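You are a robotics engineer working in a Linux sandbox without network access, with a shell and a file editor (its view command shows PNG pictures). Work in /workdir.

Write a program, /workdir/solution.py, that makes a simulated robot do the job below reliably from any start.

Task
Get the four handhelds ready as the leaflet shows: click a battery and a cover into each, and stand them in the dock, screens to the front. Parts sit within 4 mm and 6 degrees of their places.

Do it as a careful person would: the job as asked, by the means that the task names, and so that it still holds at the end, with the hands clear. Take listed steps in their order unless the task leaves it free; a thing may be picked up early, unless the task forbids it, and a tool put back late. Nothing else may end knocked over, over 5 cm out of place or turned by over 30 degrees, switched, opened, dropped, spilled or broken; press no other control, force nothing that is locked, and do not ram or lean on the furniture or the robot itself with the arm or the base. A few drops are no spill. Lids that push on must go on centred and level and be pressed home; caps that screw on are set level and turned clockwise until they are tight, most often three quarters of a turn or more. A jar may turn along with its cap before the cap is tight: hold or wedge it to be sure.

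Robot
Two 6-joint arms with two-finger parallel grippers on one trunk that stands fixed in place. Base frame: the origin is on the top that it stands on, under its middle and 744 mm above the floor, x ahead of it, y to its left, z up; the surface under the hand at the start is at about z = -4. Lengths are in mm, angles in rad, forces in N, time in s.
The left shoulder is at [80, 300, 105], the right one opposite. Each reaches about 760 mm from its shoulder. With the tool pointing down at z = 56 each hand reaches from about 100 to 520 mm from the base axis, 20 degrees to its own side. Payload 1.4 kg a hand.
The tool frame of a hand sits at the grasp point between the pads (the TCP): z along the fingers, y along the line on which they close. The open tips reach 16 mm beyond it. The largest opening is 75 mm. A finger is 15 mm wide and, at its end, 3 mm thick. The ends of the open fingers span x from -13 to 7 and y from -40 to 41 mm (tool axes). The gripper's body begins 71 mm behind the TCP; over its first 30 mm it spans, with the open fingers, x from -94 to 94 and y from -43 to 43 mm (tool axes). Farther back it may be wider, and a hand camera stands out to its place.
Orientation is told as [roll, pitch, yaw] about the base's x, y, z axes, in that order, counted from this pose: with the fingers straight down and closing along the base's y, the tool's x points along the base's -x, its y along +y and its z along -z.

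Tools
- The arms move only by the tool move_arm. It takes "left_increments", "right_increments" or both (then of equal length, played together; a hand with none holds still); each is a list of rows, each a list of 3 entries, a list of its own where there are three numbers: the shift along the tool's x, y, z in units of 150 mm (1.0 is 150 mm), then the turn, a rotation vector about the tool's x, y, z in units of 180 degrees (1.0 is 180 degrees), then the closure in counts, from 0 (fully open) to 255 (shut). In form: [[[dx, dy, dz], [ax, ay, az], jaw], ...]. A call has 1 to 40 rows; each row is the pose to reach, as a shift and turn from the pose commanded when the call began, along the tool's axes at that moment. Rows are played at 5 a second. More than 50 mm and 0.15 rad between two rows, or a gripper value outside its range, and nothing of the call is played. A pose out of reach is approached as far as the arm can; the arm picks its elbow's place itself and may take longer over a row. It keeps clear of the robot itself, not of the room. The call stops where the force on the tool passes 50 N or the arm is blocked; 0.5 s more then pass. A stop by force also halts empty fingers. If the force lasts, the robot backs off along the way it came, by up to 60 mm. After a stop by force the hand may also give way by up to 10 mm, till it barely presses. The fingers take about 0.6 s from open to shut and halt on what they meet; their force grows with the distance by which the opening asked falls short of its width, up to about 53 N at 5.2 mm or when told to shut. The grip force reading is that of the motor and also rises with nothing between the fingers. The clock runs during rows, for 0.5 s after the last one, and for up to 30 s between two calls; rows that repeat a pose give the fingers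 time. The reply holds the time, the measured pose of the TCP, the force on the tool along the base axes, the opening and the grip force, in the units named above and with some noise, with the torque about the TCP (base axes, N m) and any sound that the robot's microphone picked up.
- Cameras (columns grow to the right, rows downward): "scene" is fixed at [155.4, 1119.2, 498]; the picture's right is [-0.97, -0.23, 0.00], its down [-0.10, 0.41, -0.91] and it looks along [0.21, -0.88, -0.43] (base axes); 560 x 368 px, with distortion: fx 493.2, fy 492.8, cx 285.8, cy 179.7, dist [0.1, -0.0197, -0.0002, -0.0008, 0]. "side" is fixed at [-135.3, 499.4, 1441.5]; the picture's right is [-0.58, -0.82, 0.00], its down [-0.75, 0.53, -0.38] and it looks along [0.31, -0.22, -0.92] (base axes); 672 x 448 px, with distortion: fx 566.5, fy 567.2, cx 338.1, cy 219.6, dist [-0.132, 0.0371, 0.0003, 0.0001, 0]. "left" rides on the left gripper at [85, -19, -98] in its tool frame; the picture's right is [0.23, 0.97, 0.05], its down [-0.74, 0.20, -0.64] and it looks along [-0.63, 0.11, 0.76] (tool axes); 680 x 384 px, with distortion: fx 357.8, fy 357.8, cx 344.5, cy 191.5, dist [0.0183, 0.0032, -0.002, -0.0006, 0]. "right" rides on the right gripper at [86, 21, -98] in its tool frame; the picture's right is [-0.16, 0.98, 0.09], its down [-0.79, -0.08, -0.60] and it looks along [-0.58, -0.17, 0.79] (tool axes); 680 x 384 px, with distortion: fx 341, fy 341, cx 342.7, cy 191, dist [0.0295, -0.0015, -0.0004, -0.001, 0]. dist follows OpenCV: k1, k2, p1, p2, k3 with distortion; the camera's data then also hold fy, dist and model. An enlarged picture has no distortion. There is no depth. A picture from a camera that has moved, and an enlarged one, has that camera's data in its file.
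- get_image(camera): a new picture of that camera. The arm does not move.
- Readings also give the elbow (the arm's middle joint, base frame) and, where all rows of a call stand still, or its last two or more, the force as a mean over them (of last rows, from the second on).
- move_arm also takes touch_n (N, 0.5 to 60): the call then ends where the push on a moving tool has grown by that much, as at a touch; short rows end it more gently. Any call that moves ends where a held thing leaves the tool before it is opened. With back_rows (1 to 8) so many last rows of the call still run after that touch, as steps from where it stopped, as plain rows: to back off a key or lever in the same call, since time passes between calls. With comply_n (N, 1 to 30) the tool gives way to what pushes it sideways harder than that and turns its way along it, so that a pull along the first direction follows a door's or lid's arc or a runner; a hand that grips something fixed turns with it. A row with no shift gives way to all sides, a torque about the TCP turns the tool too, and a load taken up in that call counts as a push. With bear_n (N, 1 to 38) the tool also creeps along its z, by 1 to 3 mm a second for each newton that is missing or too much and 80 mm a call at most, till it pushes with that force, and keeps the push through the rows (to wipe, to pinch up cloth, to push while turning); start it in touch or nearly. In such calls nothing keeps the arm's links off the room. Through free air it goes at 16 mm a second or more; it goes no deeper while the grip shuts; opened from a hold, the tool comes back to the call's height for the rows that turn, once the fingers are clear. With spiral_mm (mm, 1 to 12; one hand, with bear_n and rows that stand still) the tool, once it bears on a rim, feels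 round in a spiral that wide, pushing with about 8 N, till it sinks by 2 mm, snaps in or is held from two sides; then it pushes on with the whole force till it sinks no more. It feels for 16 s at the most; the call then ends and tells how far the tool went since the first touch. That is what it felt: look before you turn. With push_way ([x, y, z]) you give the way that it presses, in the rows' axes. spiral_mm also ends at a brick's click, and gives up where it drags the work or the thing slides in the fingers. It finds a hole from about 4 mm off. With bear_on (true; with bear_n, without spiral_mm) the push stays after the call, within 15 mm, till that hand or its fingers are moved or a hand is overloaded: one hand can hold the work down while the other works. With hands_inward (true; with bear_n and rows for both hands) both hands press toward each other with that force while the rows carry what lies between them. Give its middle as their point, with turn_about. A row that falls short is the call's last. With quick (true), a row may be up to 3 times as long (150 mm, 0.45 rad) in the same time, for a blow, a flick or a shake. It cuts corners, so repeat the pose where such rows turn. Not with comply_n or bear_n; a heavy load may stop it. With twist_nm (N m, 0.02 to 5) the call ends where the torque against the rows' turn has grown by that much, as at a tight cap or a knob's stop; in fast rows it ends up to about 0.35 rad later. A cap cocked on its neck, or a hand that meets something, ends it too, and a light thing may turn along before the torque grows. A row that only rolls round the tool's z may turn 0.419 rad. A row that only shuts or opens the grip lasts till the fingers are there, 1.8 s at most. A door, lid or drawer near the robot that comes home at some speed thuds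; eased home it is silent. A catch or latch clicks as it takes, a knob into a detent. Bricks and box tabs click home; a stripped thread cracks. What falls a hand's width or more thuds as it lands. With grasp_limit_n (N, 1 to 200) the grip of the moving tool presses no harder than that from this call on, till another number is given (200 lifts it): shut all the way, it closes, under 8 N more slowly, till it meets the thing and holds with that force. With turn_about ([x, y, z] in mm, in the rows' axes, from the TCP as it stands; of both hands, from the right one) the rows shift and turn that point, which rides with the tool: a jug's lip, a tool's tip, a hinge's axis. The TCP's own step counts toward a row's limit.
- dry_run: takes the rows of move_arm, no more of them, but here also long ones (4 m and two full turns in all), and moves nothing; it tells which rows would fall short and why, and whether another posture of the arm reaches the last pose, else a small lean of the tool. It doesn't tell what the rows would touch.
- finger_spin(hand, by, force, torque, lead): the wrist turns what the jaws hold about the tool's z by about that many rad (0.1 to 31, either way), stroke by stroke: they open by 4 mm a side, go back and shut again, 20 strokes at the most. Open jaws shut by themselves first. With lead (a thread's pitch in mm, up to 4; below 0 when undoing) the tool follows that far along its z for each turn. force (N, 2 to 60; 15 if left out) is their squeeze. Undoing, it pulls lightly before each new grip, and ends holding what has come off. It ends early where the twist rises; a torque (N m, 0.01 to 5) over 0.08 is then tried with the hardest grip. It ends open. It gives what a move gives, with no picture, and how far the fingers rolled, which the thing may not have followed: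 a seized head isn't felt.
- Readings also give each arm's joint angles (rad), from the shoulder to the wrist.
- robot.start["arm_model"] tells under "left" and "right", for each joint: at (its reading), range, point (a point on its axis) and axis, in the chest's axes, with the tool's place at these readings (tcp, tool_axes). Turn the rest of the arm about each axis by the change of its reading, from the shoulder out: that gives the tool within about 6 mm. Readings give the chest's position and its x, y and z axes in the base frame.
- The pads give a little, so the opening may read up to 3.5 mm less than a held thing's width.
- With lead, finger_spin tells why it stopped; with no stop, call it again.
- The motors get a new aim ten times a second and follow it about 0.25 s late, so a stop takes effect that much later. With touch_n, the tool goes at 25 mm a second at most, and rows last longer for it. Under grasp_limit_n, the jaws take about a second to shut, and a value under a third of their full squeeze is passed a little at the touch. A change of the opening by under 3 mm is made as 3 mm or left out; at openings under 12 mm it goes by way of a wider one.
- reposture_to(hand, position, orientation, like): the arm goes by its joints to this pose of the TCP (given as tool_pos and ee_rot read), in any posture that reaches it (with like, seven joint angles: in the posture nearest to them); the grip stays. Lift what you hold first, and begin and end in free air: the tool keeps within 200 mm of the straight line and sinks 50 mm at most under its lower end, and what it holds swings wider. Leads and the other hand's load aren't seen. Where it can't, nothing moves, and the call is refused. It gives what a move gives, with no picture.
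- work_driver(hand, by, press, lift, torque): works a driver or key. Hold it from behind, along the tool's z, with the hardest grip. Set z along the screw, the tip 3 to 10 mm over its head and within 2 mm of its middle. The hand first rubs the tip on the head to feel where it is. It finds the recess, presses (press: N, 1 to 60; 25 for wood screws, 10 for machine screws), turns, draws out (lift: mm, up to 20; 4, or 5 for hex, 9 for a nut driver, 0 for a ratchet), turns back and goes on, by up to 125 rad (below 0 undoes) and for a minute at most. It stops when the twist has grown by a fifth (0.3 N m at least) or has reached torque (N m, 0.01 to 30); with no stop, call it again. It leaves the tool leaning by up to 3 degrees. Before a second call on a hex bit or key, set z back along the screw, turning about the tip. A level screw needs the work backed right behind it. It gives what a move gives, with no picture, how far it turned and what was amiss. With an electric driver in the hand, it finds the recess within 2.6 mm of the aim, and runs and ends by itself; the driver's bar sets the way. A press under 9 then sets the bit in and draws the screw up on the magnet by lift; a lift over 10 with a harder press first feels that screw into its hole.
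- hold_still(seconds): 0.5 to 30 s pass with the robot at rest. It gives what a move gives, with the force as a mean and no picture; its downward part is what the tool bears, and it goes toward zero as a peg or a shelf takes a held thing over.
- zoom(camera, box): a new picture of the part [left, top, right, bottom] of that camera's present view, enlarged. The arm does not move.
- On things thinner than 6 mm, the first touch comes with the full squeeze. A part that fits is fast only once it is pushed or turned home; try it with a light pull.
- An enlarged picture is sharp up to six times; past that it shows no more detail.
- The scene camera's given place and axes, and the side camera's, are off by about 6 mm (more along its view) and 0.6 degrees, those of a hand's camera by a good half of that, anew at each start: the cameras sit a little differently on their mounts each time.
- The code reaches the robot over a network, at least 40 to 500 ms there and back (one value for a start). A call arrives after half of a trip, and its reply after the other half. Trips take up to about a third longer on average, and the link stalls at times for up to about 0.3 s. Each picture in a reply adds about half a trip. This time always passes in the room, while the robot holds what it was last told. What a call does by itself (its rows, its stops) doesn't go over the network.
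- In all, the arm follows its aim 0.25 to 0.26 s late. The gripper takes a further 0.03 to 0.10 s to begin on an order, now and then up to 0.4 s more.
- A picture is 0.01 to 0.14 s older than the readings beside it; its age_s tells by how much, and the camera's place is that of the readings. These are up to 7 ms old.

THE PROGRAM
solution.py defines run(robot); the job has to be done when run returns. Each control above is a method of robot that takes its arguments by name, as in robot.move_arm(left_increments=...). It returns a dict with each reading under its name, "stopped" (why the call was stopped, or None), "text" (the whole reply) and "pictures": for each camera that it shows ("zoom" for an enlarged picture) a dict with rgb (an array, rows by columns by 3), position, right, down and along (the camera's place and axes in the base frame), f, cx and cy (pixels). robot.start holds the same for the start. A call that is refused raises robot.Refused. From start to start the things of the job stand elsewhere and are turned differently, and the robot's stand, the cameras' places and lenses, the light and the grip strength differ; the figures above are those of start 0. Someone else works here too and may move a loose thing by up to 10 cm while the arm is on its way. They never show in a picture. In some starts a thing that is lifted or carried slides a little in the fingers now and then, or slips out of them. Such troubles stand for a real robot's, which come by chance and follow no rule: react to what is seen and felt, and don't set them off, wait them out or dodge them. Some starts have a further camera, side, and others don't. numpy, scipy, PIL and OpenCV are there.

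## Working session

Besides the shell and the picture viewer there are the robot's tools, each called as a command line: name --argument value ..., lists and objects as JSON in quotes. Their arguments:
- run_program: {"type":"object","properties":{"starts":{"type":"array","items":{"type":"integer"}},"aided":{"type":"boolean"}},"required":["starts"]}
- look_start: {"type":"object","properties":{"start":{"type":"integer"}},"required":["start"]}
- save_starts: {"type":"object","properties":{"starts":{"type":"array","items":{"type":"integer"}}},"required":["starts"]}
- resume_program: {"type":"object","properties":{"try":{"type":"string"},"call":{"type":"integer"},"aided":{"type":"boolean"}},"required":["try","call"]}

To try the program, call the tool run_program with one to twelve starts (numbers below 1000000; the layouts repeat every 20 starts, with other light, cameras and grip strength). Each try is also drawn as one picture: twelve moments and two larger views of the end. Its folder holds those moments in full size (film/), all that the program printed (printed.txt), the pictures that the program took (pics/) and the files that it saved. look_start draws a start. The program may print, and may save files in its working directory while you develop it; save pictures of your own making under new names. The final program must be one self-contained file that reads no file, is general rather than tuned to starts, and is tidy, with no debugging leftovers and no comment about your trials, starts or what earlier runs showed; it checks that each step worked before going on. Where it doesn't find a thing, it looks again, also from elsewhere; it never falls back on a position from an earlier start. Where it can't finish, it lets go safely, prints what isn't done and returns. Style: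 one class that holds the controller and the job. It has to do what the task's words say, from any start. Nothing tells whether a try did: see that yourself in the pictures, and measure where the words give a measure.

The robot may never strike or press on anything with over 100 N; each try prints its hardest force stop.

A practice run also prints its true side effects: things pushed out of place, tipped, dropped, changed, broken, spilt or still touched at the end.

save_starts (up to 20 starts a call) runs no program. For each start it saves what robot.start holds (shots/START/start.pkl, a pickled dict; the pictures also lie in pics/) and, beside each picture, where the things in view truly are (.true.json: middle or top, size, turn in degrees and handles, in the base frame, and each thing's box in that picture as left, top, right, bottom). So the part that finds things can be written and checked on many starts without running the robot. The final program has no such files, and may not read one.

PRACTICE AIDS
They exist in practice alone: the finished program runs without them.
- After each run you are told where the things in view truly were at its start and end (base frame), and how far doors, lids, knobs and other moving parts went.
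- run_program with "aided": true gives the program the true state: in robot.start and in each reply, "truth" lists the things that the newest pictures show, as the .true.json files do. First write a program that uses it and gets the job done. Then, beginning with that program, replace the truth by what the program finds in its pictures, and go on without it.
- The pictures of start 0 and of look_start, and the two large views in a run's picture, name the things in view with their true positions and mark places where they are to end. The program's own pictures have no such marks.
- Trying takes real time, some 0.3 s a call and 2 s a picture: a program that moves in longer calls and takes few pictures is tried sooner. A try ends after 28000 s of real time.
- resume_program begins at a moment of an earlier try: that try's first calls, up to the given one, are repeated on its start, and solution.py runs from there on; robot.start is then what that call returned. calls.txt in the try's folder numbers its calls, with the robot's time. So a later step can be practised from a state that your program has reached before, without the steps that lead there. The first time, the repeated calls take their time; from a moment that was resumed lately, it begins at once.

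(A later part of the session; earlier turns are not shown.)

```bash
cd /workdir && cat src/e_view.py src/j1_belief.py src/j2_look.py
```

```text
# ---------------------------------------------------------------- pictures (poses in the camera's axes)

EDGE_NOISE = 0.7  # pixels


def camera_pose(picture):
    pose = shift(*picture["position"])
    axes = np.array([picture["right"], picture["down"], picture["along"]]).T
    pose[:3, :3] = Rotation.from_matrix(axes).as_matrix()
    return pose


def make_view(picture):
    """A picture without its distortion, and which of its pixels are free to be used."""
    f, centre = picture["f"], np.array([picture["cx"], picture["cy"]])
    rgb = picture["rgb"].astype(np.float32)
    free = np.ones(rgb.shape[:2], np.uint8)
    if picture.get("dist") is not None:
        lens, ideal = (np.array([[f, 0, centre[0]], [0, fy, centre[1]], [0, 0, 1]]) for fy in (picture["fy"], f))
        maps = cv2.initUndistortRectifyMap(lens, np.array(picture["dist"], float), None, ideal,
                                           free.shape[::-1], cv2.CV_32FC1)
        rgb = cv2.remap(rgb, *maps, cv2.INTER_CUBIC, borderMode=cv2.BORDER_REPLICATE)
        free = cv2.remap(free, *maps, cv2.INTER_NEAREST)
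    return SimpleNamespace(f=f, centre=centre, rgb=rgb, free=cv2.erode(free, np.ones((5, 5)), borderValue=0))


def project(view, points):
    return view.centre + view.f * points[..., :2] / np.maximum(points[..., 2:], 1.0)


def shows(view, points):
    """Which points fall on a free part of the picture."""
    u, v = np.rint(project(view, points)).astype(int).T
    height, width = view.free.shape
    ok = (points[:, 2] > 20) & (u >= 0) & (u < width) & (v >= 0) & (v < height)
    ok[ok] = view.free[v[ok], u[ok]] > 0
    return ok


def leave_out(view, points, margin):
    """Leave out the part of the picture that a convex body covers."""
    points = points[points[:, 2] > 10]
    if len(points) > 2:
        hull = cv2.convexHull(np.rint(project(view, points)).astype(np.int32))
        cv2.fillConvexPoly(view.free, hull, 0)
        cv2.polylines(view.free, [hull], True, 0, 2 * margin)


def laid_on(view, plane, half, cell):
    """The picture laid onto a plane (rows along its y), and which cells of it are in view."""
    x, y = np.meshgrid(*(np.arange(-int(h / cell), int(h / cell) + 1) * cell for h in half))
    points = apply(plane, np.c_[x.ravel(), y.ravel(), np.zeros(x.size)])
    steep = np.abs(points @ plane[:3, 2]) > 0.33 * np.linalg.norm(points, axis=1)
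    pixels = project(view, points).reshape(*x.shape, 2).astype(np.float32)
    smooth = cv2.GaussianBlur(view.rgb, (0, 0), 0.5 * cell)
    return cv2.remap(smooth, pixels, None, cv2.INTER_LINEAR), (shows(view, points) & steep).reshape(x.shape)


def candidates(view, pattern, plane, half, count):
    """The likeliest poses of a pattern on a plane, by masked correlation over all its turns."""
    cell = pattern.cell
    colour, seen = laid_on(view, plane, np.add(half, pattern.radius), cell)
    seen = seen.astype(np.float32)
    value = (colour @ pattern.tint).astype(np.float32) * seen
    best, yaws = np.zeros_like(value), np.zeros_like(value)
    for yaw, ink, area in pattern.turns:
        n, t, tt, v, vv, tv = (cv2.filter2D(a, -1, b, borderType=cv2.BORDER_CONSTANT) for a, b in (
            (seen, area), (seen, ink), (seen, ink * ink), (value, area), (value * value, area), (value, ink)))
        n = np.maximum(n, 1)
        energy = np.maximum(tt - t * t / n, 0.02 * n) * np.maximum(vv - v * v / n, 60 * n)
        score = (tv - t * v / n) / np.sqrt(energy) * np.clip(2 * n / area.sum() - 0.5, 0, 1)
        yaws[score > best] = yaw
        best = np.maximum(best, score)
    found = []
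    while len(found) < count and best.max() > 0.45:
        row, column = (int(i) for i in np.unravel_index(best.argmax(), best.shape))
        found.append(plane @ lying((column - best.shape[1] // 2) * cell, (row - best.shape[0] // 2) * cell,
                                   0, yaws[row, column]))
        cv2.circle(best, (column, row), int(30 / cell), 0, -1)
    return found


def edges_in(view, shape, pose, blocks=()):
    """The shape's edge points in view: index, place, pixel, normal to the inside and weight."""
    index, point, inward, weight = facing(shape, inverse(pose)[:3, 3])
    point = apply(pose, point)
    ok = shows(view, point)
    if ok.any():
        ok &= ~hidden(np.zeros(3), point, blocks, 1.0)
    index, point, inward, weight = index[ok], point[ok], inward[ok], weight[ok]
    pixel = project(view, point)
    along = project(view, point + 0.1 * shape.along[index] @ pose[:3, :3].T) - pixel
    normal = along[:, ::-1] * (1, -1) / (np.linalg.norm(along, axis=1)[:, None] + 1e-12)
    inward = project(view, point + 0.1 * inward @ pose[:3, :3].T) - pixel
    normal *= np.sign((normal * inward).sum(1))[:, None]
    spacing = np.linalg.norm(along, axis=1) * 10 * shape.step
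    return index, point, pixel, normal, weight * np.minimum(1, spacing / 5)


def match_edges(view, tint, pixel, normal, reach):
    """For each edge point, how far along its normal the picture has that edge, and how strong."""
    steps = np.arange(-2 * reach - 4, 2 * reach + 5) / 2
    line = pixel[:, None] + steps[:, None] * normal[:, None]
    side = 1.2 * normal[:, None, ::-1] * (1, -1)
    colour = sum(cv2.remap(view.rgb, (line + k * side).astype(np.float32), None, cv2.INTER_LINEAR,
                           borderMode=cv2.BORDER_REPLICATE) for k in (-1, 0, 1)) / 3
    slope = ndimage.correlate1d(np.einsum("ijk,ik->ij", colour, tint), [-0.3, -0.45, 0, 0.45, 0.3], axis=1)
    steps, before, here, after = steps[3:-3], slope[:, 2:-4], slope[:, 3:-3], slope[:, 4:-2]
    merit = here * (here >= before) * (here > after) * np.exp(-(steps / (reach + 1)) ** 2)
    best = np.arange(len(merit)), merit.argmax(1)
    a, b, c = before[best], here[best], after[best]
    fine = np.clip(0.25 * (a - c) / np.minimum(a - 2 * b + c, -1e-6), -0.25, 0.25)
    return steps[best[1]] + fine, np.where(merit[best] > 0, b, 0)


def fit_shape(view, shape, guess, doubt, reaches, blocks=()):
    """Fit a shape to the picture's edges, from a guess that is good to the spread `doubt`.

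    Gives the pose, its covariance, the amount of edges in view, the amount found (support),
    and their ratio (score)."""
    pose, prior = guess, np.diag(1 / doubt ** 2)
    for reach in reaches:
        index, point, pixel, normal, weight = edges_in(view, shape, pose, blocks)
        if len(index) < 12:
            return SimpleNamespace(pose=guess, amount=0.0, support=0.0, score=0.0)
        miss, strength = match_edges(view, shape.tint[index], pixel, normal, reach)
        trust = weight * np.clip((strength - 1.5) / 4, 0, 1)
        pull = view.f / point[:, 2:] * np.c_[normal, -(normal * point[:, :2] / point[:, 2:]).sum(1)]
        rows = np.c_[pull @ pose[:3, :3], np.cross(point - pose[:3, 3], pull) @ pose[:3, :3]]
        back, left = between(pose, guess), miss
        for width in (0.8 * reach, 0.5 * reach, 0.3 * reach):
            share = trust / (1 + (left / width) ** 2) ** 2 / EDGE_NOISE ** 2
            information = rows.T @ (rows * share[:, None]) + prior
            step = np.linalg.solve(information, rows.T @ (share * miss) + prior @ back)
            left = miss - rows @ step
        pose = pose @ nudge(step)
    support = (trust * (np.abs(left) < 1)).sum()
    return SimpleNamespace(pose=pose, noise=np.linalg.inv(information), amount=weight.sum(), support=support,
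                           score=support / weight.sum())


# ---------------------------------------------------------------- the controller and the job

NEAR = (8, 5, 3, 2, 2)  # how many pixels the rounds of a fit search for an edge
FAR = (16, 12, 8, 6, 4, 3, 2, 2)
PLAY = math.radians(0.12)  # by how much a joint strays from its steady error
MODEL_NOISE = np.diag(spread((0.15, 0.15, 0.3), 0.15) ** 2)
HOVER = shift(z=48)
CHART_MIDDLE, CHART_HALF, CHART_CELL = (230, 0), (181, 301), 3
FOOTPRINT = np.array(list(itertools.product(np.linspace(-1, 1, 11), np.linspace(-1, 1, 17), [0])))

# Postures of the left arm (the right one mirrors them): the wrist's bearing, radius and height, pitch, tilt, roll.
REST = (20, 190, 300, 0, 0, 0)
SURVEY = [(-25, 220, 306, 0, 0, 0), (-68, 230, 306, 0, 0, 0), (-55, 300, 306, 0, 0, 55), (-35, 400, 290, -8, 0, 35), (-30, 300, 356, -30, 0, 0),
          (-35, 340, 290, 0, 20, -60), (0, 250, 270, 0, 0, 80), (25, 180, 296, 0, 0, 0), (-10, 170, 296, 0, 0, 0)]


class Job:
    def __init__(self, robot):
        self.robot = robot
        self.unknowns, self.cov, self.things = [], np.zeros((0, 0)), []
        self.size = self.unknown(np.array([0.97]), [0.04])
        self.floor = self.unknown(np.zeros(1), [10.0])
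        self.hands = [self.make_hand("left", 1), self.make_hand("right", -1)]
        self.random = np.random.default_rng(0)
        self.fence = np.array([[1.0, 0.0, -600.0]])
        self.roughness = 60
        self.note(robot.start)

    def make_hand(self, name, side):
        start = self.robot.start
        arm = make_arm(start["arm_model"][name], np.array(start["chest position"]))
        hand = SimpleNamespace(name=name, side=side, arm=arm, jaw=0, q=SQUARE)
        hand.base = self.unknown(arm.foot, spread((10, 4, 3), (0.4, 1, 0.6)))
        hand.bias = self.unknown(np.zeros(6), np.radians([0.1, 0.7, 0.7, 3, 3, 3]))
        hand.play = self.unknown(np.zeros(6), [PLAY] * 6)
        hand.flange = self.unknown(ORIGIN, spread((1, 0.5, 2), 0.15))
        mount = inverse(self.reading(start, hand)) @ camera_pose(start["pictures"][name])
        hand.camera = self.unknown(mount, spread((2.5, 2.5, 4), 0.25), holder=hand)
        return hand

    # ------------------------------------------------------------ what is known

    def unknown(self, value, doubt, **fields):
        """Add a pose or a vector to the filter."""
        slot = slice(len(self.cov), len(self.cov) + len(doubt))
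        self.cov = linalg.block_diag(self.cov, np.diag(np.square(doubt)))
        self.unknowns.append(SimpleNamespace(slot=slot, value=value, **fields))
        return self.unknowns[-1]

    def loosen(self, unknown, doubt, keep=1.0):
        """Add doubt to an unknown, of whose ties to the others the share `keep` stays."""
        self.cov[unknown.slot] *= keep
        self.cov[:, unknown.slot] *= keep
        self.cov[unknown.slot, unknown.slot] += np.diag(np.square(doubt))

    def observe(self, rows, miss, noise, gate=np.inf):
        """Take in a measurement, unless it is less likely than the gate allows."""
        link = self.cov @ rows.T
        weight = np.linalg.inv(rows @ link + noise)
        if miss @ weight @ miss > gate:
            return False
        step = link @ weight @ miss
        self.cov -= link @ weight @ link.T
        self.cov = (self.cov + self.cov.T) / 2
        for unknown in self.unknowns:
            change = step[unknown.slot]
            unknown.value = unknown.value @ nudge(change) if unknown.value.ndim == 2 else unknown.value + change
        return True

    @staticmethod
    def reading(reply, hand):
        pose = shift(*reply[hand.name + "_tool_pos"])
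        pose[:3, :3] = Rotation.from_euler("xyz", reply[hand.name + "_ee_rot"]).as_matrix()
        return pose @ DOWN

    def note(self, reply):
        """Take in the readings of a reply."""
        self.reply = reply
        for hand in self.hands:
            q = joints_of(hand.arm, inverse(hand.arm.foot) @ self.reading(reply, hand))
            keep = math.exp(-3 * np.linalg.norm(q - hand.q))
            hand.play.value = hand.play.value * keep
            hand.q, hand.opening, hand.force = q, reply[hand.name + "_opening"], np.array(reply[hand.name + "_force"])
            strain = max(0.0, np.linalg.norm(hand.force) - 6) / 12
            self.loosen(hand.play, [PLAY * (math.sqrt(1 - keep ** 2) + strain)] * 6, keep)

    @property
    def scale(self):
        return self.size.value[0]

    def other(self, hand):
        return self.hands[hand is self.hands[0]]

    def load(self, hand):
        return next((thing for thing in self.things if thing.holder is hand), None)

    def of_kind(self, *kinds):
        return [thing for thing in self.things if thing.kind in kinds]

    @staticmethod
    def tool(hand):
        """Where the tool truly is."""
        return hand.base.value @ chain(hand.arm, hand.q + hand.bias.value + hand.play.value)[0] @ hand.flange.value

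    @staticmethod
    def joints(hand, pose):
        """What the joints read when the tool truly is at a pose."""
        q = joints_of(hand.arm, inverse(hand.base.value) @ pose @ inverse(hand.flange.value))
        return q - hand.bias.value - hand.play.value

    def where(self, body):
        return self.tool(body.holder) @ body.value if body.holder else body.value

    def motion(self, body):
        """How a thing or a camera moves in the room with each of the unknowns."""
        rows, hand = np.zeros((6, len(self.cov))), body.holder
        rows[:, body.slot] = adjoint(self.where(body))
        if hand:
            _, points, axes = chain(hand.arm, hand.q + hand.bias.value)
            base = rows[:, hand.base.slot] = adjoint(hand.base.value)
            rows[:, hand.bias.slot] = rows[:, hand.play.slot] = base @ np.c_[np.cross(points, axes), axes].T
            rows[:, hand.flange.slot] = adjoint(self.tool(hand))
        return rows

    def new_thing(self, kind, pose):
        return self.unknown(pose, spread(100, 30), kind=kind, holder=None, fresh=True, firm=False)

    def put(self, thing, pose, holder, doubt):
        """Believe afresh that a thing is at a pose, held by a hand or by none."""
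        thing.holder, thing.value = holder, inverse(self.tool(holder)) @ pose if holder else pose
        self.loosen(thing, doubt, 0.0)

    def settle(self, thing):
        """Use that a thing lies level, and at the height of the trays' floors, where that agrees with its look."""
        pose, rows = thing.value, np.zeros((3, len(self.cov)))
        rows[:, thing.slot] = np.kron(np.eye(2), pose[:3, :3])[2:5]
        if self.observe(rows[1:], np.cross(pose[:3, 2], EYE[2])[:2] * pose[2, 2], np.eye(2) * 0.002 ** 2, 14):
            height = -4 if thing.kind is DOCK else thing.kind.half[2]
            rows[0, self.floor.slot], rows[0, self.size.slot] = -1, -height
            self.observe(rows[:1], self.floor.value + height * self.scale - thing.value[2, 3], 0.3 ** 2, 12)

    def solids(self, things, grow=0.0):
        """The boxes that things fill, in the room."""
        return [(self.where(thing) @ scaled(frame, self.scale), half * self.scale + grow)
                for thing in things for frame, half in thing.kind.solids]

    # ------------------------------------------------------------ looking

    def as_seen(self, view, pose):
        """A pose in the camera's axes, as far away as it would be for a thing of the model's size."""
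        return scaled(inverse(self.where(view.hand.camera)) @ pose, 1 / self.scale)

    def in_room(self, view, pose):
        return self.where(view.hand.camera) @ scaled(pose, self.scale)

    def screens(self, view, things):
        """The boxes by which things hide others in a view."""
        back = inverse(self.where(view.hand.camera))
        return [(scaled(back @ frame, 1 / self.scale), half / self.scale) for frame, half in self.solids(things)]

    def photograph(self, hand):
        """A new view, with a fit of the hand's own fingers, and then without the robot's parts."""
        view = make_view(self.robot.get_image(camera=hand.name)["pictures"][hand.name])
        view.hand, view.reply = hand, self.reply
        back = inverse(hand.camera.value)
        view.fingers = fit_shape(view, finger_shape(hand.opening, hand.camera.value[:3, 3]), back,
                                 spread((3, 3, 5), 0.2), (25, 16, 10, 6, 4, 3, 2))
        for side, hull in itertools.product((1, -1), FINGER_HULLS):
            leave_out(view, apply(back, on_finger(hull, side, hand.opening)), 4)
        leave_out(view, apply(back, list(itertools.product((8, -90), (-62, 62), (-64, -100)))), 2)
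        other, back = self.other(hand), inverse(self.where(hand.camera))
        for ball in self.balls(other, other.q, other.opening):
            middle = apply(back, ball[:3])
            if middle[2] > max(ball[3] + 10, 0.4 * np.linalg.norm(middle)):
                radius = view.f * (ball[3] + 4) * np.linalg.norm(middle) / middle[2] ** 2
                cv2.circle(view.free, [int(p) for p in project(view, middle)], int(radius), 0, -1)
        return view

    def absorb_fingers(self, view):
        """Learn from the fingers' outline how the camera sits on the hand."""
        camera, fit = view.hand.camera, view.fingers
        if fit.score > 0.8:
            rows = np.zeros((3, len(self.cov)))
            rows[:, camera.slot] = -adjoint(camera.value)[:3]
            self.observe(rows, (camera.value @ fit.pose)[:3, 3], fit.noise[:3, :3] + 0.3 ** 2 * EYE, 25)

    def absorb(self, view, thing, fit):
        """Take in the sight of a thing; where it doesn't agree with the belief, the thing has moved."""
        def agrees():
            pose = self.where(thing)
            guess = self.as_seen(view, pose)
            rows = adjoint(inverse(pose)) @ (self.motion(thing) - self.motion(view.hand.camera))
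            rows[:3, self.size.slot] = inverse(guess)[:3, 3:]
            rows[:3] /= self.scale
            return self.observe(rows, between(guess, fit.pose), fit.noise + MODEL_NOISE, 35)

        if thing.fresh or not agrees():
            self.put(thing, self.in_room(view, fit.pose), thing.holder, spread(100, 30))
            agrees()
            if not thing.holder:
                self.settle(thing)
        thing.fresh = False
        view.found.append(thing)

    def track(self, view):
        """Measure the known things in a view, and list those that should show but don't."""
        view.found, view.missed = [], []
        for thing in self.things:
            guess, shape = self.as_seen(view, self.where(thing)), thing.kind.shape
            if shows(view, apply(guess, shape.point)).mean() < 0.15:
                continue
            screens = self.screens(view, [other for other in self.things if other is not thing])
            for reaches in (NEAR, FAR):
                fit = fit_shape(view, shape, guess, spread(8, 4), reaches, screens)
                if fit.score > thing.kind.score and fit.support > 25:
                    self.absorb(view, thing, fit)
                    break
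            else:
                if fit.amount > 40 and fit.score < 0.5 * thing.kind.score and not thing.holder:
                    view.missed.append(thing)
        return view

    def look(self, hand):
        return self.track(self.photograph(hand))

    def scan(self, view):
        """Search a view for things that are new or not where they were."""
        for pattern, height, count, options in SEARCHES:
            plane = shift(*self.tool(view.hand)[:2, 3], self.floor.value[0] + height * self.scale)
            for spot in candidates(view, pattern, self.as_seen(view, plane), (300, 300), count):
                if inside(self.in_room(view, spot)[:3, 3], self.solids(view.found, 6)):
                    continue
                screens = self.screens(view, [thing for thing in self.things if thing.holder or thing in view.found])
                fits = [(kind, fit_shape(view, kind.shape, spot @ pose, spread(20, (5, 5, 12)), FAR, screens))
                        for kind, pose in options]
                kind, fit = max(fits, key=lambda option: option[1].score * option[1].support ** 0.3)
                if fit.score > kind.score + 0.05 and fit.support > 0.18 * kind.shape.weight.sum():
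                    self.discover(view, kind, fit)
        self.things = [thing for thing in self.things if thing in view.found or thing not in view.missed]

    def discover(self, view, kind, fit):
        """Believe in a newly seen thing, and no longer in those whose place it takes."""
        thing = self.new_thing(kind, self.in_room(view, fit.pose))
        room = self.solids([thing], 8)
        for old in [old for old in self.things if not old.holder and old not in view.found]:
            if old.kind is DOCK if kind is DOCK else inside(old.value[:3, 3], room):
                self.things.remove(old)
                if old.kind is kind and gap(old.value, thing.value)[1] < 20:
                    thing = old
        if kind is not DOCK or not self.of_kind(DOCK):
            self.things.append(thing)
            self.absorb(view, thing, fit)

    def survey(self):
        """Look over the table with both hands; a second pass through the pictures starts from better guesses."""
        prior, views = self.cov.copy(), []
        for hand in self.hands:
            for posture in SURVEY:
                self.travel(hand, self.posed(hand, posture))
                views.append(self.photograph(hand))
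                self.absorb_fingers(views[-1])
                self.scan(self.track(views[-1]))
        self.cov = linalg.block_diag(prior, np.eye(len(self.cov) - len(prior)))
        for thing in self.things:
            thing.fresh = True
        for view in views:
            self.note(view.reply)
            self.absorb_fingers(view)
            self.track(view)
            self.chart(view)
        corners = [apply(frame, LATTICE * half)[:, :2] for frame, half in self.solids(self.things)]
        self.fence = ConvexHull(np.concatenate(corners + [rectangle(-100, 200, -420, 420)])).equations

    def chart(self, view):
        """Note how plain the table looks between the arms: things can be set down where it shows no edges."""
        plane = self.as_seen(view, shift(*CHART_MIDDLE, self.floor.value[0] - 4))
        colour, seen = laid_on(view, plane, np.divide(CHART_HALF, self.scale), CHART_CELL / self.scale)
        steps = ndimage.morphological_gradient(cv2.blur(colour, (2, 2)), (3, 3, 1)).max(2)
        self.roughness = np.minimum(self.roughness, np.where(ndimage.binary_erosion(seen), steps, 60))

    def rough(self, pose, half):
        """The strongest edge that the table shows under a thing."""
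        points = apply(pose, FOOTPRINT * (half * self.scale + 4))[:, :2]
        cells = (points - CHART_MIDDLE)[:, ::-1] / CHART_CELL + np.array(self.roughness.shape) // 2
        return np.sort(ndimage.map_coordinates(self.roughness, cells.T, order=0, cval=60))[-5:].mean()
```

```bash
cd /workdir && cat src/j3_move.py src/j4_handle.py
```

```text
    # ------------------------------------------------------------ keeping clear

    def balls(self, hand, q, opening, load=None):
        """Balls (x, y, z, radius) that fill a hand's load, the hand, and its arm down to the shoulder."""
        pose, points, axes = chain(hand.arm, q + hand.bias.value + hand.play.value)
        balls = [np.c_[apply(load.value @ scaled(frame, self.scale), LATTICE * half * self.scale), np.zeros(len(LATTICE))]
                 for frame, half in (load.kind.solids if load else ())]
        balls = np.concatenate(balls + [on_finger(FINGER_BALLS, 1, opening), on_finger(FINGER_BALLS, -1, opening),
                                        PALM_BALLS, [[*apply(hand.camera.value, (0, 0, -12)), 32]]])
        balls[:, :3] = apply(pose @ hand.flange.value, balls[:, :3])
        links = np.concatenate([[points[4] + 24 * axes[4]], LINKS @ points])
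        balls = np.concatenate([balls, np.c_[links, np.full(len(links), 39.0)]])
        balls[:, :3] = apply(hand.base.value, balls[:, :3])
        return balls

    def surroundings(self, hand, but=(), alone=False):
        """What a hand has to keep clear of; `alone` leaves out the other arm."""
        boxes = self.solids(thing for thing in self.things if thing.holder is not hand and thing not in but)
        boxes += FIXTURES + [(shift(z=self.floor.value[0] - 104), (2000, 2000, 100))]
        other = self.other(hand)
        return SimpleNamespace(backs=np.array([inverse(frame)[:3] for frame, _ in boxes]),
                               halves=np.array([half for _, half in boxes])[:, :, None],
                               arm=self.balls(other, other.q, other.opening)[-1 if alone else 0:])

    def clearance(self, balls, around):
        """How far an arm's balls stay from the things, from the arms, and inside the known part of the room."""
        centres, radii = balls[:, :3], balls[:, 3]
        beyond = np.abs(around.backs[:, :, :3] @ centres.T + around.backs[:, :, 3:]) - around.halves
        things = np.linalg.norm(np.maximum(beyond, 0), axis=1) + np.minimum(beyond.max(1), 0) - radii
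        outside = (centres[:, :2] @ self.fence[:, :2].T + self.fence[:, 2]).max(1)
        return np.array([things[:, :-3].min(), min(apart(balls, around.arm), apart(balls[:-len(LINKS)], balls[-3:])),
                         (35 + 0.36 * centres[:, 2] - outside - radii).min()])

    def effort(self, hand, pose, opening, around):
        """How awkward a pose is for an arm; infinite where it can't be taken."""
        q = self.joints(hand, pose)
        spare = slack(hand.arm, q)
        if spare < 3:
            return np.inf
        things, arms, fence = self.clearance(self.balls(hand, q, opening), around)
        if things < -1.5 or arms < 8:
            return np.inf
        return 25 / spare + 6 / (things + 2) + 30 / arms + max(0.0, -fence) / 1.5

    def descend(self, cost, middle, reach):
        """The least cost and its place within a box, by ever narrower random draws around the best ones so far."""
        def draw(centres, share):
            places = centres + share * self.random.uniform(np.negative(reach), reach, centres.shape)
            return [(cost(place), place) for place in np.clip(places, np.subtract(middle, reach), np.add(middle, reach))]

        best = draw(np.tile(middle, (350, 1)), 1.0)
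        for share, count in ((0.5, 12), (0.35, 10), (0.25, 6), (0.2, 4), (0.15, 3), (0.1, 2), (0.05, 1)):
            best = sorted(best, key=lambda option: option[0])[:count]
            best += draw(np.tile([place for _, place in best], (60 // count, 1)), share)
        return min(best, key=lambda option: option[0])

    def route(self, hand, goal):
        """Poses that lead to a goal: the straight way through the postures, or else a detour."""
        around, load = self.surroundings(hand), self.load(hand)
        opening = max(hand.opening, 75 - hand.jaw / 3.4)

        def margins(pose):
            q = self.joints(hand, pose)
            return np.append(self.clearance(self.balls(hand, q, opening, load), around), slack(hand.arm, q))

        ends = self.tool(hand), goal
        needed = np.minimum((16, 25, 0, 1), np.minimum(*map(margins, ends)) - (2, 3, 5, 1))
        a, b = (posture_of(hand.arm, inverse(hand.arm.foot) @ pose) for pose in ends)
        for attempt in range(600):
            width = min(1.0, attempt / 150) * np.array([0.3, 70, 50, 0.3, 0.3, 0.3])
            bend = (self.random.normal(size=6) + (0.3 * hand.side, -0.7, 1, -0.3, 0, 0)) * width
            shares = np.sort(self.random.uniform(size=(2, 6 if attempt > 200 else 1)), axis=0)
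            poses = self.arc(hand, [a, *(a + (b - a) * shares + bend)[:2 * attempt], b])
            if all((margins(pose) >= needed).all() for pose in poses[1::2] + poses[::2]):
                return poses
        raise RuntimeError(f"the {hand.name} arm has no free way")

    # ------------------------------------------------------------ moving

    @staticmethod
    def posed(hand, posture):
        """The pose of one of the listed postures."""
        mirror = math.radians(hand.side)
        return hand.arm.foot @ pose_of(hand.arm, np.multiply(posture, (mirror, 1, 1, abs(mirror), mirror, mirror)))

    @staticmethod
    def arc(hand, postures):
        """Poses along a chain of postures, near enough to each other for rows."""
        poses = []
        for a, b in zip(postures, postures[1:]):
            probe = [pose_of(hand.arm, posture) for posture in np.linspace(a, b, 5)]
            count = 1 + int(4 * np.max([np.divide(gap(p, q), (30, 7)) for p, q in zip(probe, probe[1:])]))
            poses += [hand.arm.foot @ pose_of(hand.arm, posture) for posture in np.linspace(a, b, count + 1)[1:]]
        return poses

    def command(self, hand, steps, **options):
        """Play nudges of the commanded pose as rows; gives why the call was stopped, or None."""
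        rows = [[(v[:3] / 150).tolist(), (v[3:] / np.pi).tolist(), hand.jaw] for v in np.array(steps, float)]
        self.note(self.robot.move_arm(**{hand.name + "_increments": rows}, **options))
        for thing in self.things:
            if thing.holder and thing.holder.opening < thing.holder.width - 5:
                self.lose(thing, "slipped out of the fingers")
        return self.reply["stopped"]

    def follow(self, hand, poses):
        """Lead the tool through true poses."""
        for k in range(0, len(poses), 40):
            here = chain(hand.arm, hand.q)[0]
            steps = [between(here, chain(hand.arm, self.joints(hand, pose))[0]) for pose in poses[k:k + 40]]
            if self.command(hand, steps):
                raise RuntimeError(f"the {hand.name} arm was stopped: {self.reply['stopped']}")

    def line(self, hand, goal, step=12.0):
        """Move the tool straight to a pose, in rows of `step` mm."""
        here = self.tool(hand)
        way, (mm, degrees) = between(here, goal), gap(here, goal)
        count = 1 + int(max(mm / step, degrees / 4))
        self.follow(hand, [here @ nudge(way * (k + 1) / count) for k in range(count)])

    def reach(self, hand, goal, within=1.0, step=12.0):
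        """Move straight to a pose, and correct what the soft joints leave of the way."""
        for _ in range(3):
            miss = between(goal, self.tool(hand)) * (1, 1, 0.7, 100, 100, 60)
            if np.abs(miss).max() > within:
                self.line(hand, goal, step)

    def travel(self, hand, goal):
        if max(gap(self.tool(hand), goal)) > 4:
            self.follow(hand, self.route(hand, goal))

    def park(self, hand):
        if gap(self.tool(hand), self.posed(hand, REST))[0] > 15:
            self.travel(hand, self.posed(hand, REST))

    @staticmethod
    def ask_opening(hand, opening):
        """Have the next rows open the fingers this wide."""
        hand.jaw = int(np.clip(255 - 3.4 * opening, 0, 255))

    def set_opening(self, hand, opening, **options):
        self.ask_opening(hand, opening)
        self.command(hand, np.zeros((2, 6)), **options)

    # ------------------------------------------------------------ taking and leaving things

    def lose(self, thing, why):
        """Stop believing in a thing, and break off the step."""
        self.last_seen = self.where(thing)[:3, 3]
        self.things = [other for other in self.things if other is not thing]
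        raise RuntimeError(f"a {thing.kind.name} {why}")

    def confirm(self, hand, *things):
        """Measure things again, and break off the step unless they are about where they were."""
        before = [self.where(thing) for thing in things]
        view = self.look(hand)
        if view.missed or any(thing not in view.found for thing in things):
            self.scan(view)
        for thing, pose in zip(things, before):
            if thing not in view.found and not thing.holder:
                self.lose(thing, "is no longer at its place")
            if gap(pose, self.where(thing))[0] > 12:
                raise RuntimeError(f"a {thing.kind.name} has moved")
        return view

    def on(self, pose, frame):
        """Where a frame of a model is on a thing at a pose."""
        return pose @ scaled(frame, self.scale)

    def at(self, pose, grasp):
        """Where the tool is in a grasp of a thing at a pose."""
        return self.on(pose, grasp.frame) @ grasp.hold

    def efforts(self, poses, grasps, but=(), room=3.0):
        """The efforts to come down on poses of a thing, by pose, hand and grasp."""
        table = np.empty((len(poses), 2, len(grasps)))
        for h, hand in enumerate(self.hands):
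            around = self.surroundings(hand, but, alone=True)
            for (p, pose), (g, grasp) in itertools.product(enumerate(poses), enumerate(grasps)):
                tool = self.at(pose, grasp)
                table[p, h, g] = np.inf if slack(hand.arm, self.joints(hand, HOVER @ tool)) < 2 else (
                    grasp.price + self.effort(hand, tool, grasp.width * self.scale + 2 * room, around))
        return table

    def present_grasp(self, thing):
        return SimpleNamespace(frame=ORIGIN, hold=inverse(thing.value), price=0.0, width=thing.holder.width / self.scale)

    def wide_enough(self, hand, tool, width, thing):
        """An opening that leaves the fingers as much room towards a thing as towards its neighbours."""
        around, q = self.surroundings(hand, [thing], alone=True), self.joints(hand, tool)
        return width + 2 * max((2.5, 3.5, 5, 7), key=lambda room: min(
            room, self.clearance(self.balls(hand, q, width + 2 * room), around)[0] + 1) + room / 100)

    def grip(self, hand, thing, grasp):
        width = grasp.width * self.scale
        self.set_opening(hand, 0, grasp_limit_n=200 if thing.kind in HANDHELDS else 35)
        if not width - 4.5 < hand.opening < width + 2.5:
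            self.set_opening(hand, width + 8)
            raise RuntimeError(f"the fingers missed a {thing.kind.name}")
        hand.width = width
        self.put(thing, self.where(thing), hand, spread(1.5, 1.5))
        thing.value[1, 3] = 0

    def release(self, hand, thing):
        opening = self.wide_enough(hand, self.tool(hand), hand.width, thing)
        self.put(thing, self.where(thing), None, spread(2, 2))
        thing.fresh = True
        self.set_opening(hand, opening)

    def pick(self, hand, thing, grasp):
        self.park(self.other(hand))
        self.ask_opening(hand, self.wide_enough(hand, self.at(thing.value, grasp), grasp.width * self.scale, thing))
        self.travel(hand, HOVER @ self.at(thing.value, grasp))
        for height in (23 if thing.kind in HANDHELDS else 15, 0):
            self.confirm(hand, thing)
            self.reach(hand, shift(z=height) @ self.at(thing.value, grasp), 1.2)
        self.grip(hand, thing, grasp)
        self.line(hand, HOVER @ self.tool(hand))

    def free_spots(self, kind, count):
        """Poses where a thing can be laid on the table, as near as may be to where both hands reach well."""
        boxes = self.solids(thing for thing in self.things if not thing.holder) + FIXTURES
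        spots, height = [], self.floor.value[0] - 3.5 + kind.half[2] * self.scale
        for x, y, yaw in itertools.product(range(70, 380, 12), range(-210, 211, 30), range(0, 180, 30)):
            pose = lying(x, y, height, yaw)
            spots.append((max(self.rough(pose, kind.half), 12) + math.hypot(x - 140, y) / 10, x, y, yaw, pose))
        chosen = []
        for _, x, y, yaw, pose in sorted(spots, key=lambda spot: spot[0])[:400]:
            outline = apply(pose, LATTICE * kind.half)
            if all(gap(pose, other)[0] > 25 or gap(pose, other)[1] > 1 for other in chosen) and all(
                    distances(outline, frame, half).min() > 14 for frame, half in boxes):
                chosen += [pose, pose @ turn(z=180)]
            if len(chosen) >= count:
                break
        return chosen

    def lay_down(self, hand, thing, spot):
        self.park(self.other(hand))
        self.travel(hand, HOVER @ spot @ inverse(thing.value))
        self.confirm(hand, thing)
        self.reach(hand, shift(z=8) @ spot @ inverse(thing.value), 2.0)
        self.line(hand, shift(z=-1) @ spot @ inverse(thing.value), 4)
        self.release(hand, thing)
        self.line(hand, HOVER @ self.tool(hand))
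        self.confirm(hand, thing)

    # ------------------------------------------------------------ batteries and covers

    def seats(self, host, stage):
        """The poses that a part may have in a handheld."""
        return [self.on(host.value, stage.seat) @ turn(z=yaw) for yaw in stage.yaws]

    def misfit(self, part, host, stage):
        """How far a part is from its seat: sideways and upward in mm, and in degrees."""
        miss = min((between(seat, self.where(part)) for seat in self.seats(host, stage)), key=lambda v: v[3:] @ v[3:])
        return np.array([math.hypot(*miss[:2]), miss[2], math.degrees(np.linalg.norm(miss[3:]))])

    def fit_next(self, stage):
        """Do the next move towards a part of this stage in every handheld."""
        for host in self.of_kind(stage.after):
            if not host.firm:
                host.kind = stage.before
                self.things.append(self.new_thing(stage.part, self.seats(host, stage)[0]))
        parts, hosts = self.of_kind(stage.part), self.of_kind(stage.before)
        held = next((part for part in parts if part.holder), None)
        for part, host in itertools.product(() if held else parts, hosts):
            if (self.misfit(part, host, stage) < stage.placed).all():
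                return self.press(part, host, stage)
        grasps = stage.part.grasps
        seating = np.concatenate([self.efforts(self.seats(host, stage), grasps, [host]) for host in hosts])
        if held:
            first, picking = [self.present_grasp(held)], np.full((1, 2, 1), np.inf)
            picking[0, int(held.holder is self.hands[1])] = 0
            direct = np.concatenate([self.efforts(self.seats(host, stage), first, [host]) for host in hosts]) + picking
            if direct.min() < 60:
                host, yaw = divmod(least(direct)[0], len(stage.yaws))
                return self.insert(held, hosts[host], stage, yaw)
        else:
            first, picking = grasps, self.efforts([part.value for part in parts], grasps)
            direct = picking + seating.min(0)
        if direct.min() > 25:
            spots = self.free_spots(stage.part, 60)
            onward = (self.efforts(spots, grasps) + seating.min(0)).min((1, 2))
            laying = self.efforts(spots, first) + onward[:, None, None] + 0.1 * np.arange(len(spots))[:, None, None]
            if held:
                return self.lay_down(held.holder, held, spots[least(laying + picking)[0]])
            direct = np.minimum(direct, picking + laying.min(0) + 15)
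        part, hand, grasp = least(direct)
        return self.pick(self.hands[hand], parts[part], grasps[grasp])

    def insert(self, part, host, stage, yaw):
        """Set a part into its seat, as far as it goes without force."""
        hand = part.holder

        def above(height):
            return self.seats(host, stage)[yaw] @ shift(z=height) @ inverse(part.value)

        self.park(self.other(hand))
        self.travel(hand, above(36))
        self.confirm(hand, part, host)
        for _ in range(4):
            self.reach(hand, above(12), 0.8)
            self.confirm(hand, part, host)
            if np.abs(between(above(12), self.tool(hand)) * (1, 1, 0.3, 50, 50, 60)).max() < 1.0:
                break
        self.line(hand, above(2), 3)
        self.confirm(hand, part, host)
        if (self.misfit(part, host, stage) > stage.placed).any():
            raise RuntimeError(f"a {part.kind.name} didn't go into its seat")
        self.release(hand, part)
        self.loosen(host, spread((1, 1, 0), (0, 0, 1)))
        self.line(hand, shift(z=30) @ self.tool(hand))
        self.confirm(hand, part, host)

    def press(self, part, host, stage):
        """Press on the middle of a part with the fingertips until it clicks."""
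        ways = PRESSES[part.kind.name]
        _, h, way = least(self.efforts([part.value], ways, [part, host], -8))
        hand = self.hands[h]
        self.park(self.other(hand))
        self.ask_opening(hand, 14)
        self.travel(hand, shift(z=20) @ self.at(part.value, ways[way]))
        self.confirm(hand, part, host)
        self.reach(hand, shift(z=3) @ self.at(part.value, ways[way]), 1.5)
        down, depth, clicked = np.r_[-self.tool(hand)[2, :3], 0, 0, 0], 0, False
        while not clicked and depth < 50 and hand.force[2] < 40 and not self.reply["stopped"]:
            self.command(hand, [2 * down, 4 * down])
            depth += 4
            clicked = any(sound in self.reply["text"] for sound in ("snap", "click"))
        self.command(hand, np.linspace(0 * down, -(depth + 30) * down, 8)[1:])
        self.loosen(host, spread((1, 1, 0), (0, 0, 1)))
        part.fresh = True
        self.confirm(hand, part, host)
        if (self.misfit(part, host, stage) > (3, 2.5 if clicked else 1.2, 4)).any():
            raise RuntimeError(f"a {part.kind.name} didn't click in")
        self.things.remove(part)
        host.kind, host.firm = stage.after, True

    # ------------------------------------------------------------ the dock

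    def pockets(self):
        """The poses of handhelds that stand in the dock."""
        return [self.on(self.of_kind(DOCK)[0].value, mouth @ STANDING) for mouth in MOUTHS]

    def docked(self, thing):
        return not thing.holder and any(np.less(gap(thing.value, pocket), (4, 5)).all() for pocket in self.pockets())

    def dock_next(self):
        """Do the next move towards all handhelds standing in the dock."""
        waiting = [thing for thing in self.of_kind(CLOSED) if not self.docked(thing)]
        free = [k for k, pocket in enumerate(self.pockets())
                if all(thing.holder or gap(pocket, thing.value)[0] > 40 for thing in self.of_kind(CLOSED))]
        pockets = [self.pockets()[k] for k in free]
        docking = self.efforts(pockets, FRONT_GRASPS)
        held = next((thing for thing in waiting if thing.holder), None)
        lying_ones = [thing for thing in waiting if thing is not held]
        grasps = BACK_GRASPS + FRONT_GRASPS
        picking = self.efforts([thing.value for thing in lying_ones], grasps)
        # the effort to get each handheld into either hand, held from the front
        getting = np.minimum(picking[:, ::-1, :len(BACK_GRASPS)].min(2) + 10, picking[:, :, len(BACK_GRASPS):].min(2))
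        total = getting[:, None] + docking.min(2)
        if held:
            h = int(held.holder is self.hands[1])
            own = docking.min(2) + 30
            own[:, h] = self.efforts(pockets, [self.present_grasp(held)])[:, h, 0]
            total = np.concatenate([total, [own]])
        rows, columns = linear_sum_assignment(np.minimum(total.min(2), 300))
        row, column = (rows[-1], columns[-1]) if held else min(zip(rows, columns), key=lambda pair: total[pair].min())
        taker = total[row, column].argmin()
        if not held:
            picking[row, taker, :len(BACK_GRASPS)] += 100
            picking[row, 1 - taker, len(BACK_GRASPS):] += 100
            hand, grasp = least(picking[row])
            self.pick(self.hands[hand], lying_ones[row], grasps[grasp])
        elif taker == h and np.isfinite(total[row, column, h]):
            self.stand(held, free[column])
        else:
            self.hand_over(held, FRONT_GRASPS, np.minimum(docking[column, 1 - h], 100))

    def hand_over(self, thing, grasps, prices):
        """Pass a thing to the other hand, which takes it from the opposite side."""
        giver = thing.holder
        taker = self.other(giver)
        pose, grasp = self.meeting(thing, grasps, prices)
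        away = shift(*(self.on(pose, grasp.frame)[:3, 2] * 50))
        self.park(taker)
        self.travel(giver, pose @ inverse(thing.value))
        self.look(giver)
        self.ask_opening(taker, 75)
        self.travel(taker, away @ self.at(self.where(thing), grasp))
        for share in (0.55, 0):
            self.look(taker)
            self.reach(taker, scaled(away, share) @ self.at(self.where(thing), grasp), 1.2)
        self.grip(taker, thing, grasp)
        self.set_opening(giver, 75)
        self.line(giver, inverse(away) @ self.tool(giver))
        self.look(giver)
        self.look(taker)
        self.park(giver)

    def meeting(self, thing, grasps, prices):
        """A pose of a held thing, and a grasp of it, at which both hands can meet."""
        hands = thing.holder, self.other(thing.holder)
        arounds = [self.surroundings(hand, [thing], alone=True) for hand in hands]

        def posed(place):
            return shift(*place[:3]) @ turn(x=-90 * hands[0].side) @ turn(*place[3:5]) @ turn(z=place[5])

        def cost(place):
            pose, grasp = posed(place), int(place[6])
            tools = pose @ inverse(thing.value), self.at(pose, grasps[grasp])
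            joints = [(h, self.joints(hands[h], shift(*pose[:3, 2] * away) @ tools[h]))
                      for h, away in ((0, 0), (1, 0), (0, 50), (1, -50))]
            spare = min(slack(hands[h].arm, q) for h, q in joints)
            if spare < 6:
                return 1000 - spare
            balls = [self.balls(hands[h], q, 75, self.load(hands[h])) for h, q in joints]
            room = np.min([self.clearance(some, arounds[h]) for some, (h, _) in zip(balls, joints)], axis=0)
            room = min(*(room - (20, 15, 0)), 5 * (apart(balls[0][-len(balls[1]):], balls[1]) - 7))
            return 500 - room if room < 0 else 200 / spare + 60 / (room + 10) + place[2] / 25 + prices[grasp]

        half = len(grasps) / 2
        value, place = self.descend(cost, (290, 0, 190, 0, 0, 180, half), (120, 160, 90, 45, 45, 130, half - 0.01))
        if value > 400:
            raise RuntimeError("the hands find no place to meet")
        return posed(place), grasps[int(place[6])]

    def viewpoint(self, hand, points, avoid=()):
        """A free pose from which a hand's camera sees some points well, clear of the balls to avoid."""
        around, middle = self.surroundings(hand), np.mean(points, axis=0)
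        around.arm = np.concatenate([around.arm, *avoid])
        screens = self.solids(thing for thing in self.of_kind(CLOSED) if self.docked(thing))

        def posed(place):
            tool = turn(*place[:2]) @ turn(z=place[2]) @ DOWN
            tool[:3, 3] = middle - apply(tool @ hand.camera.value, np.array([place[3], -0.22, 1]) * place[4])
            return tool

        def cost(place):
            tool = posed(place)
            q, eye = self.joints(hand, tool), (tool @ hand.camera.value)[:3, 3]
            spare = slack(hand.arm, q)
            if spare < 5:
                return 1000 - spare
            rays = np.linspace(eye, points, 12)[:-1].reshape(-1, 3)
            room = min(*(self.clearance(self.balls(hand, q, 75), around) - (25, 30, 0)),
                       apart(np.c_[rays, np.zeros(len(rays))], around.arm) - 3)
            if room < 0:
                return 500 - room
            steep = (eye - middle)[2] / np.linalg.norm(eye - middle)
            return place[4] / 40 + 10 * abs(steep - 0.7) + 30 / spare + 5 * hidden(eye, points, screens, 2).sum()

        value, place = self.descend(cost, (0, 0, 0, 0, 310), (65, 65, 180, 0.45, 130))
        return posed(place) if value < 400 else None

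    def stand(self, thing, k):
        """Lower a handheld into a pocket of the dock while the other hand's camera watches."""
        hand, (dock,) = thing.holder, self.of_kind(DOCK)
        watcher = self.other(hand)

        def above(height):
            return self.pockets()[k] @ shift(y=height) @ inverse(thing.value)

        self.park(watcher)
        self.travel(hand, above(62))
        self.look(hand)
        mouth = apply(self.on(dock.value, MOUTHS[k]), [(x, -15, z) for x in (-30, 30) for z in (0, 50)])
        post = self.viewpoint(watcher, mouth, 
                              [self.balls(hand, self.joints(hand, above(0) @ shift(z=z)), 75) for z in (0, -55)])
        if post is not None:
            self.ask_opening(watcher, 75)
            self.travel(watcher, post)
            self.confirm(watcher, dock)
        for height in (42, 42, 22):
            self.reach(hand, above(height), 1.0, 6)
            self.look(watcher)
        self.line(hand, above(-2), 6)
        self.look(watcher)
        self.release(hand, thing)
        self.line(hand, self.tool(hand) @ shift(z=-55))
        self.look(watcher)
        self.look(hand)

    # ------------------------------------------------------------ the job

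    def next_stage(self):
        for stage in STAGES:
            if self.of_kind(stage.before) or any(not host.firm for host in self.of_kind(stage.after)):
                return stage
        return None

    def run(self):
        self.survey()
        for _ in range(80):
            stage = self.next_stage()
            if stage:
                self.fit_next(stage)
            elif not all(map(self.docked, self.of_kind(CLOSED))):
                self.dock_next()
            else:
                break
        for hand in self.hands:
            self.park(hand)
```

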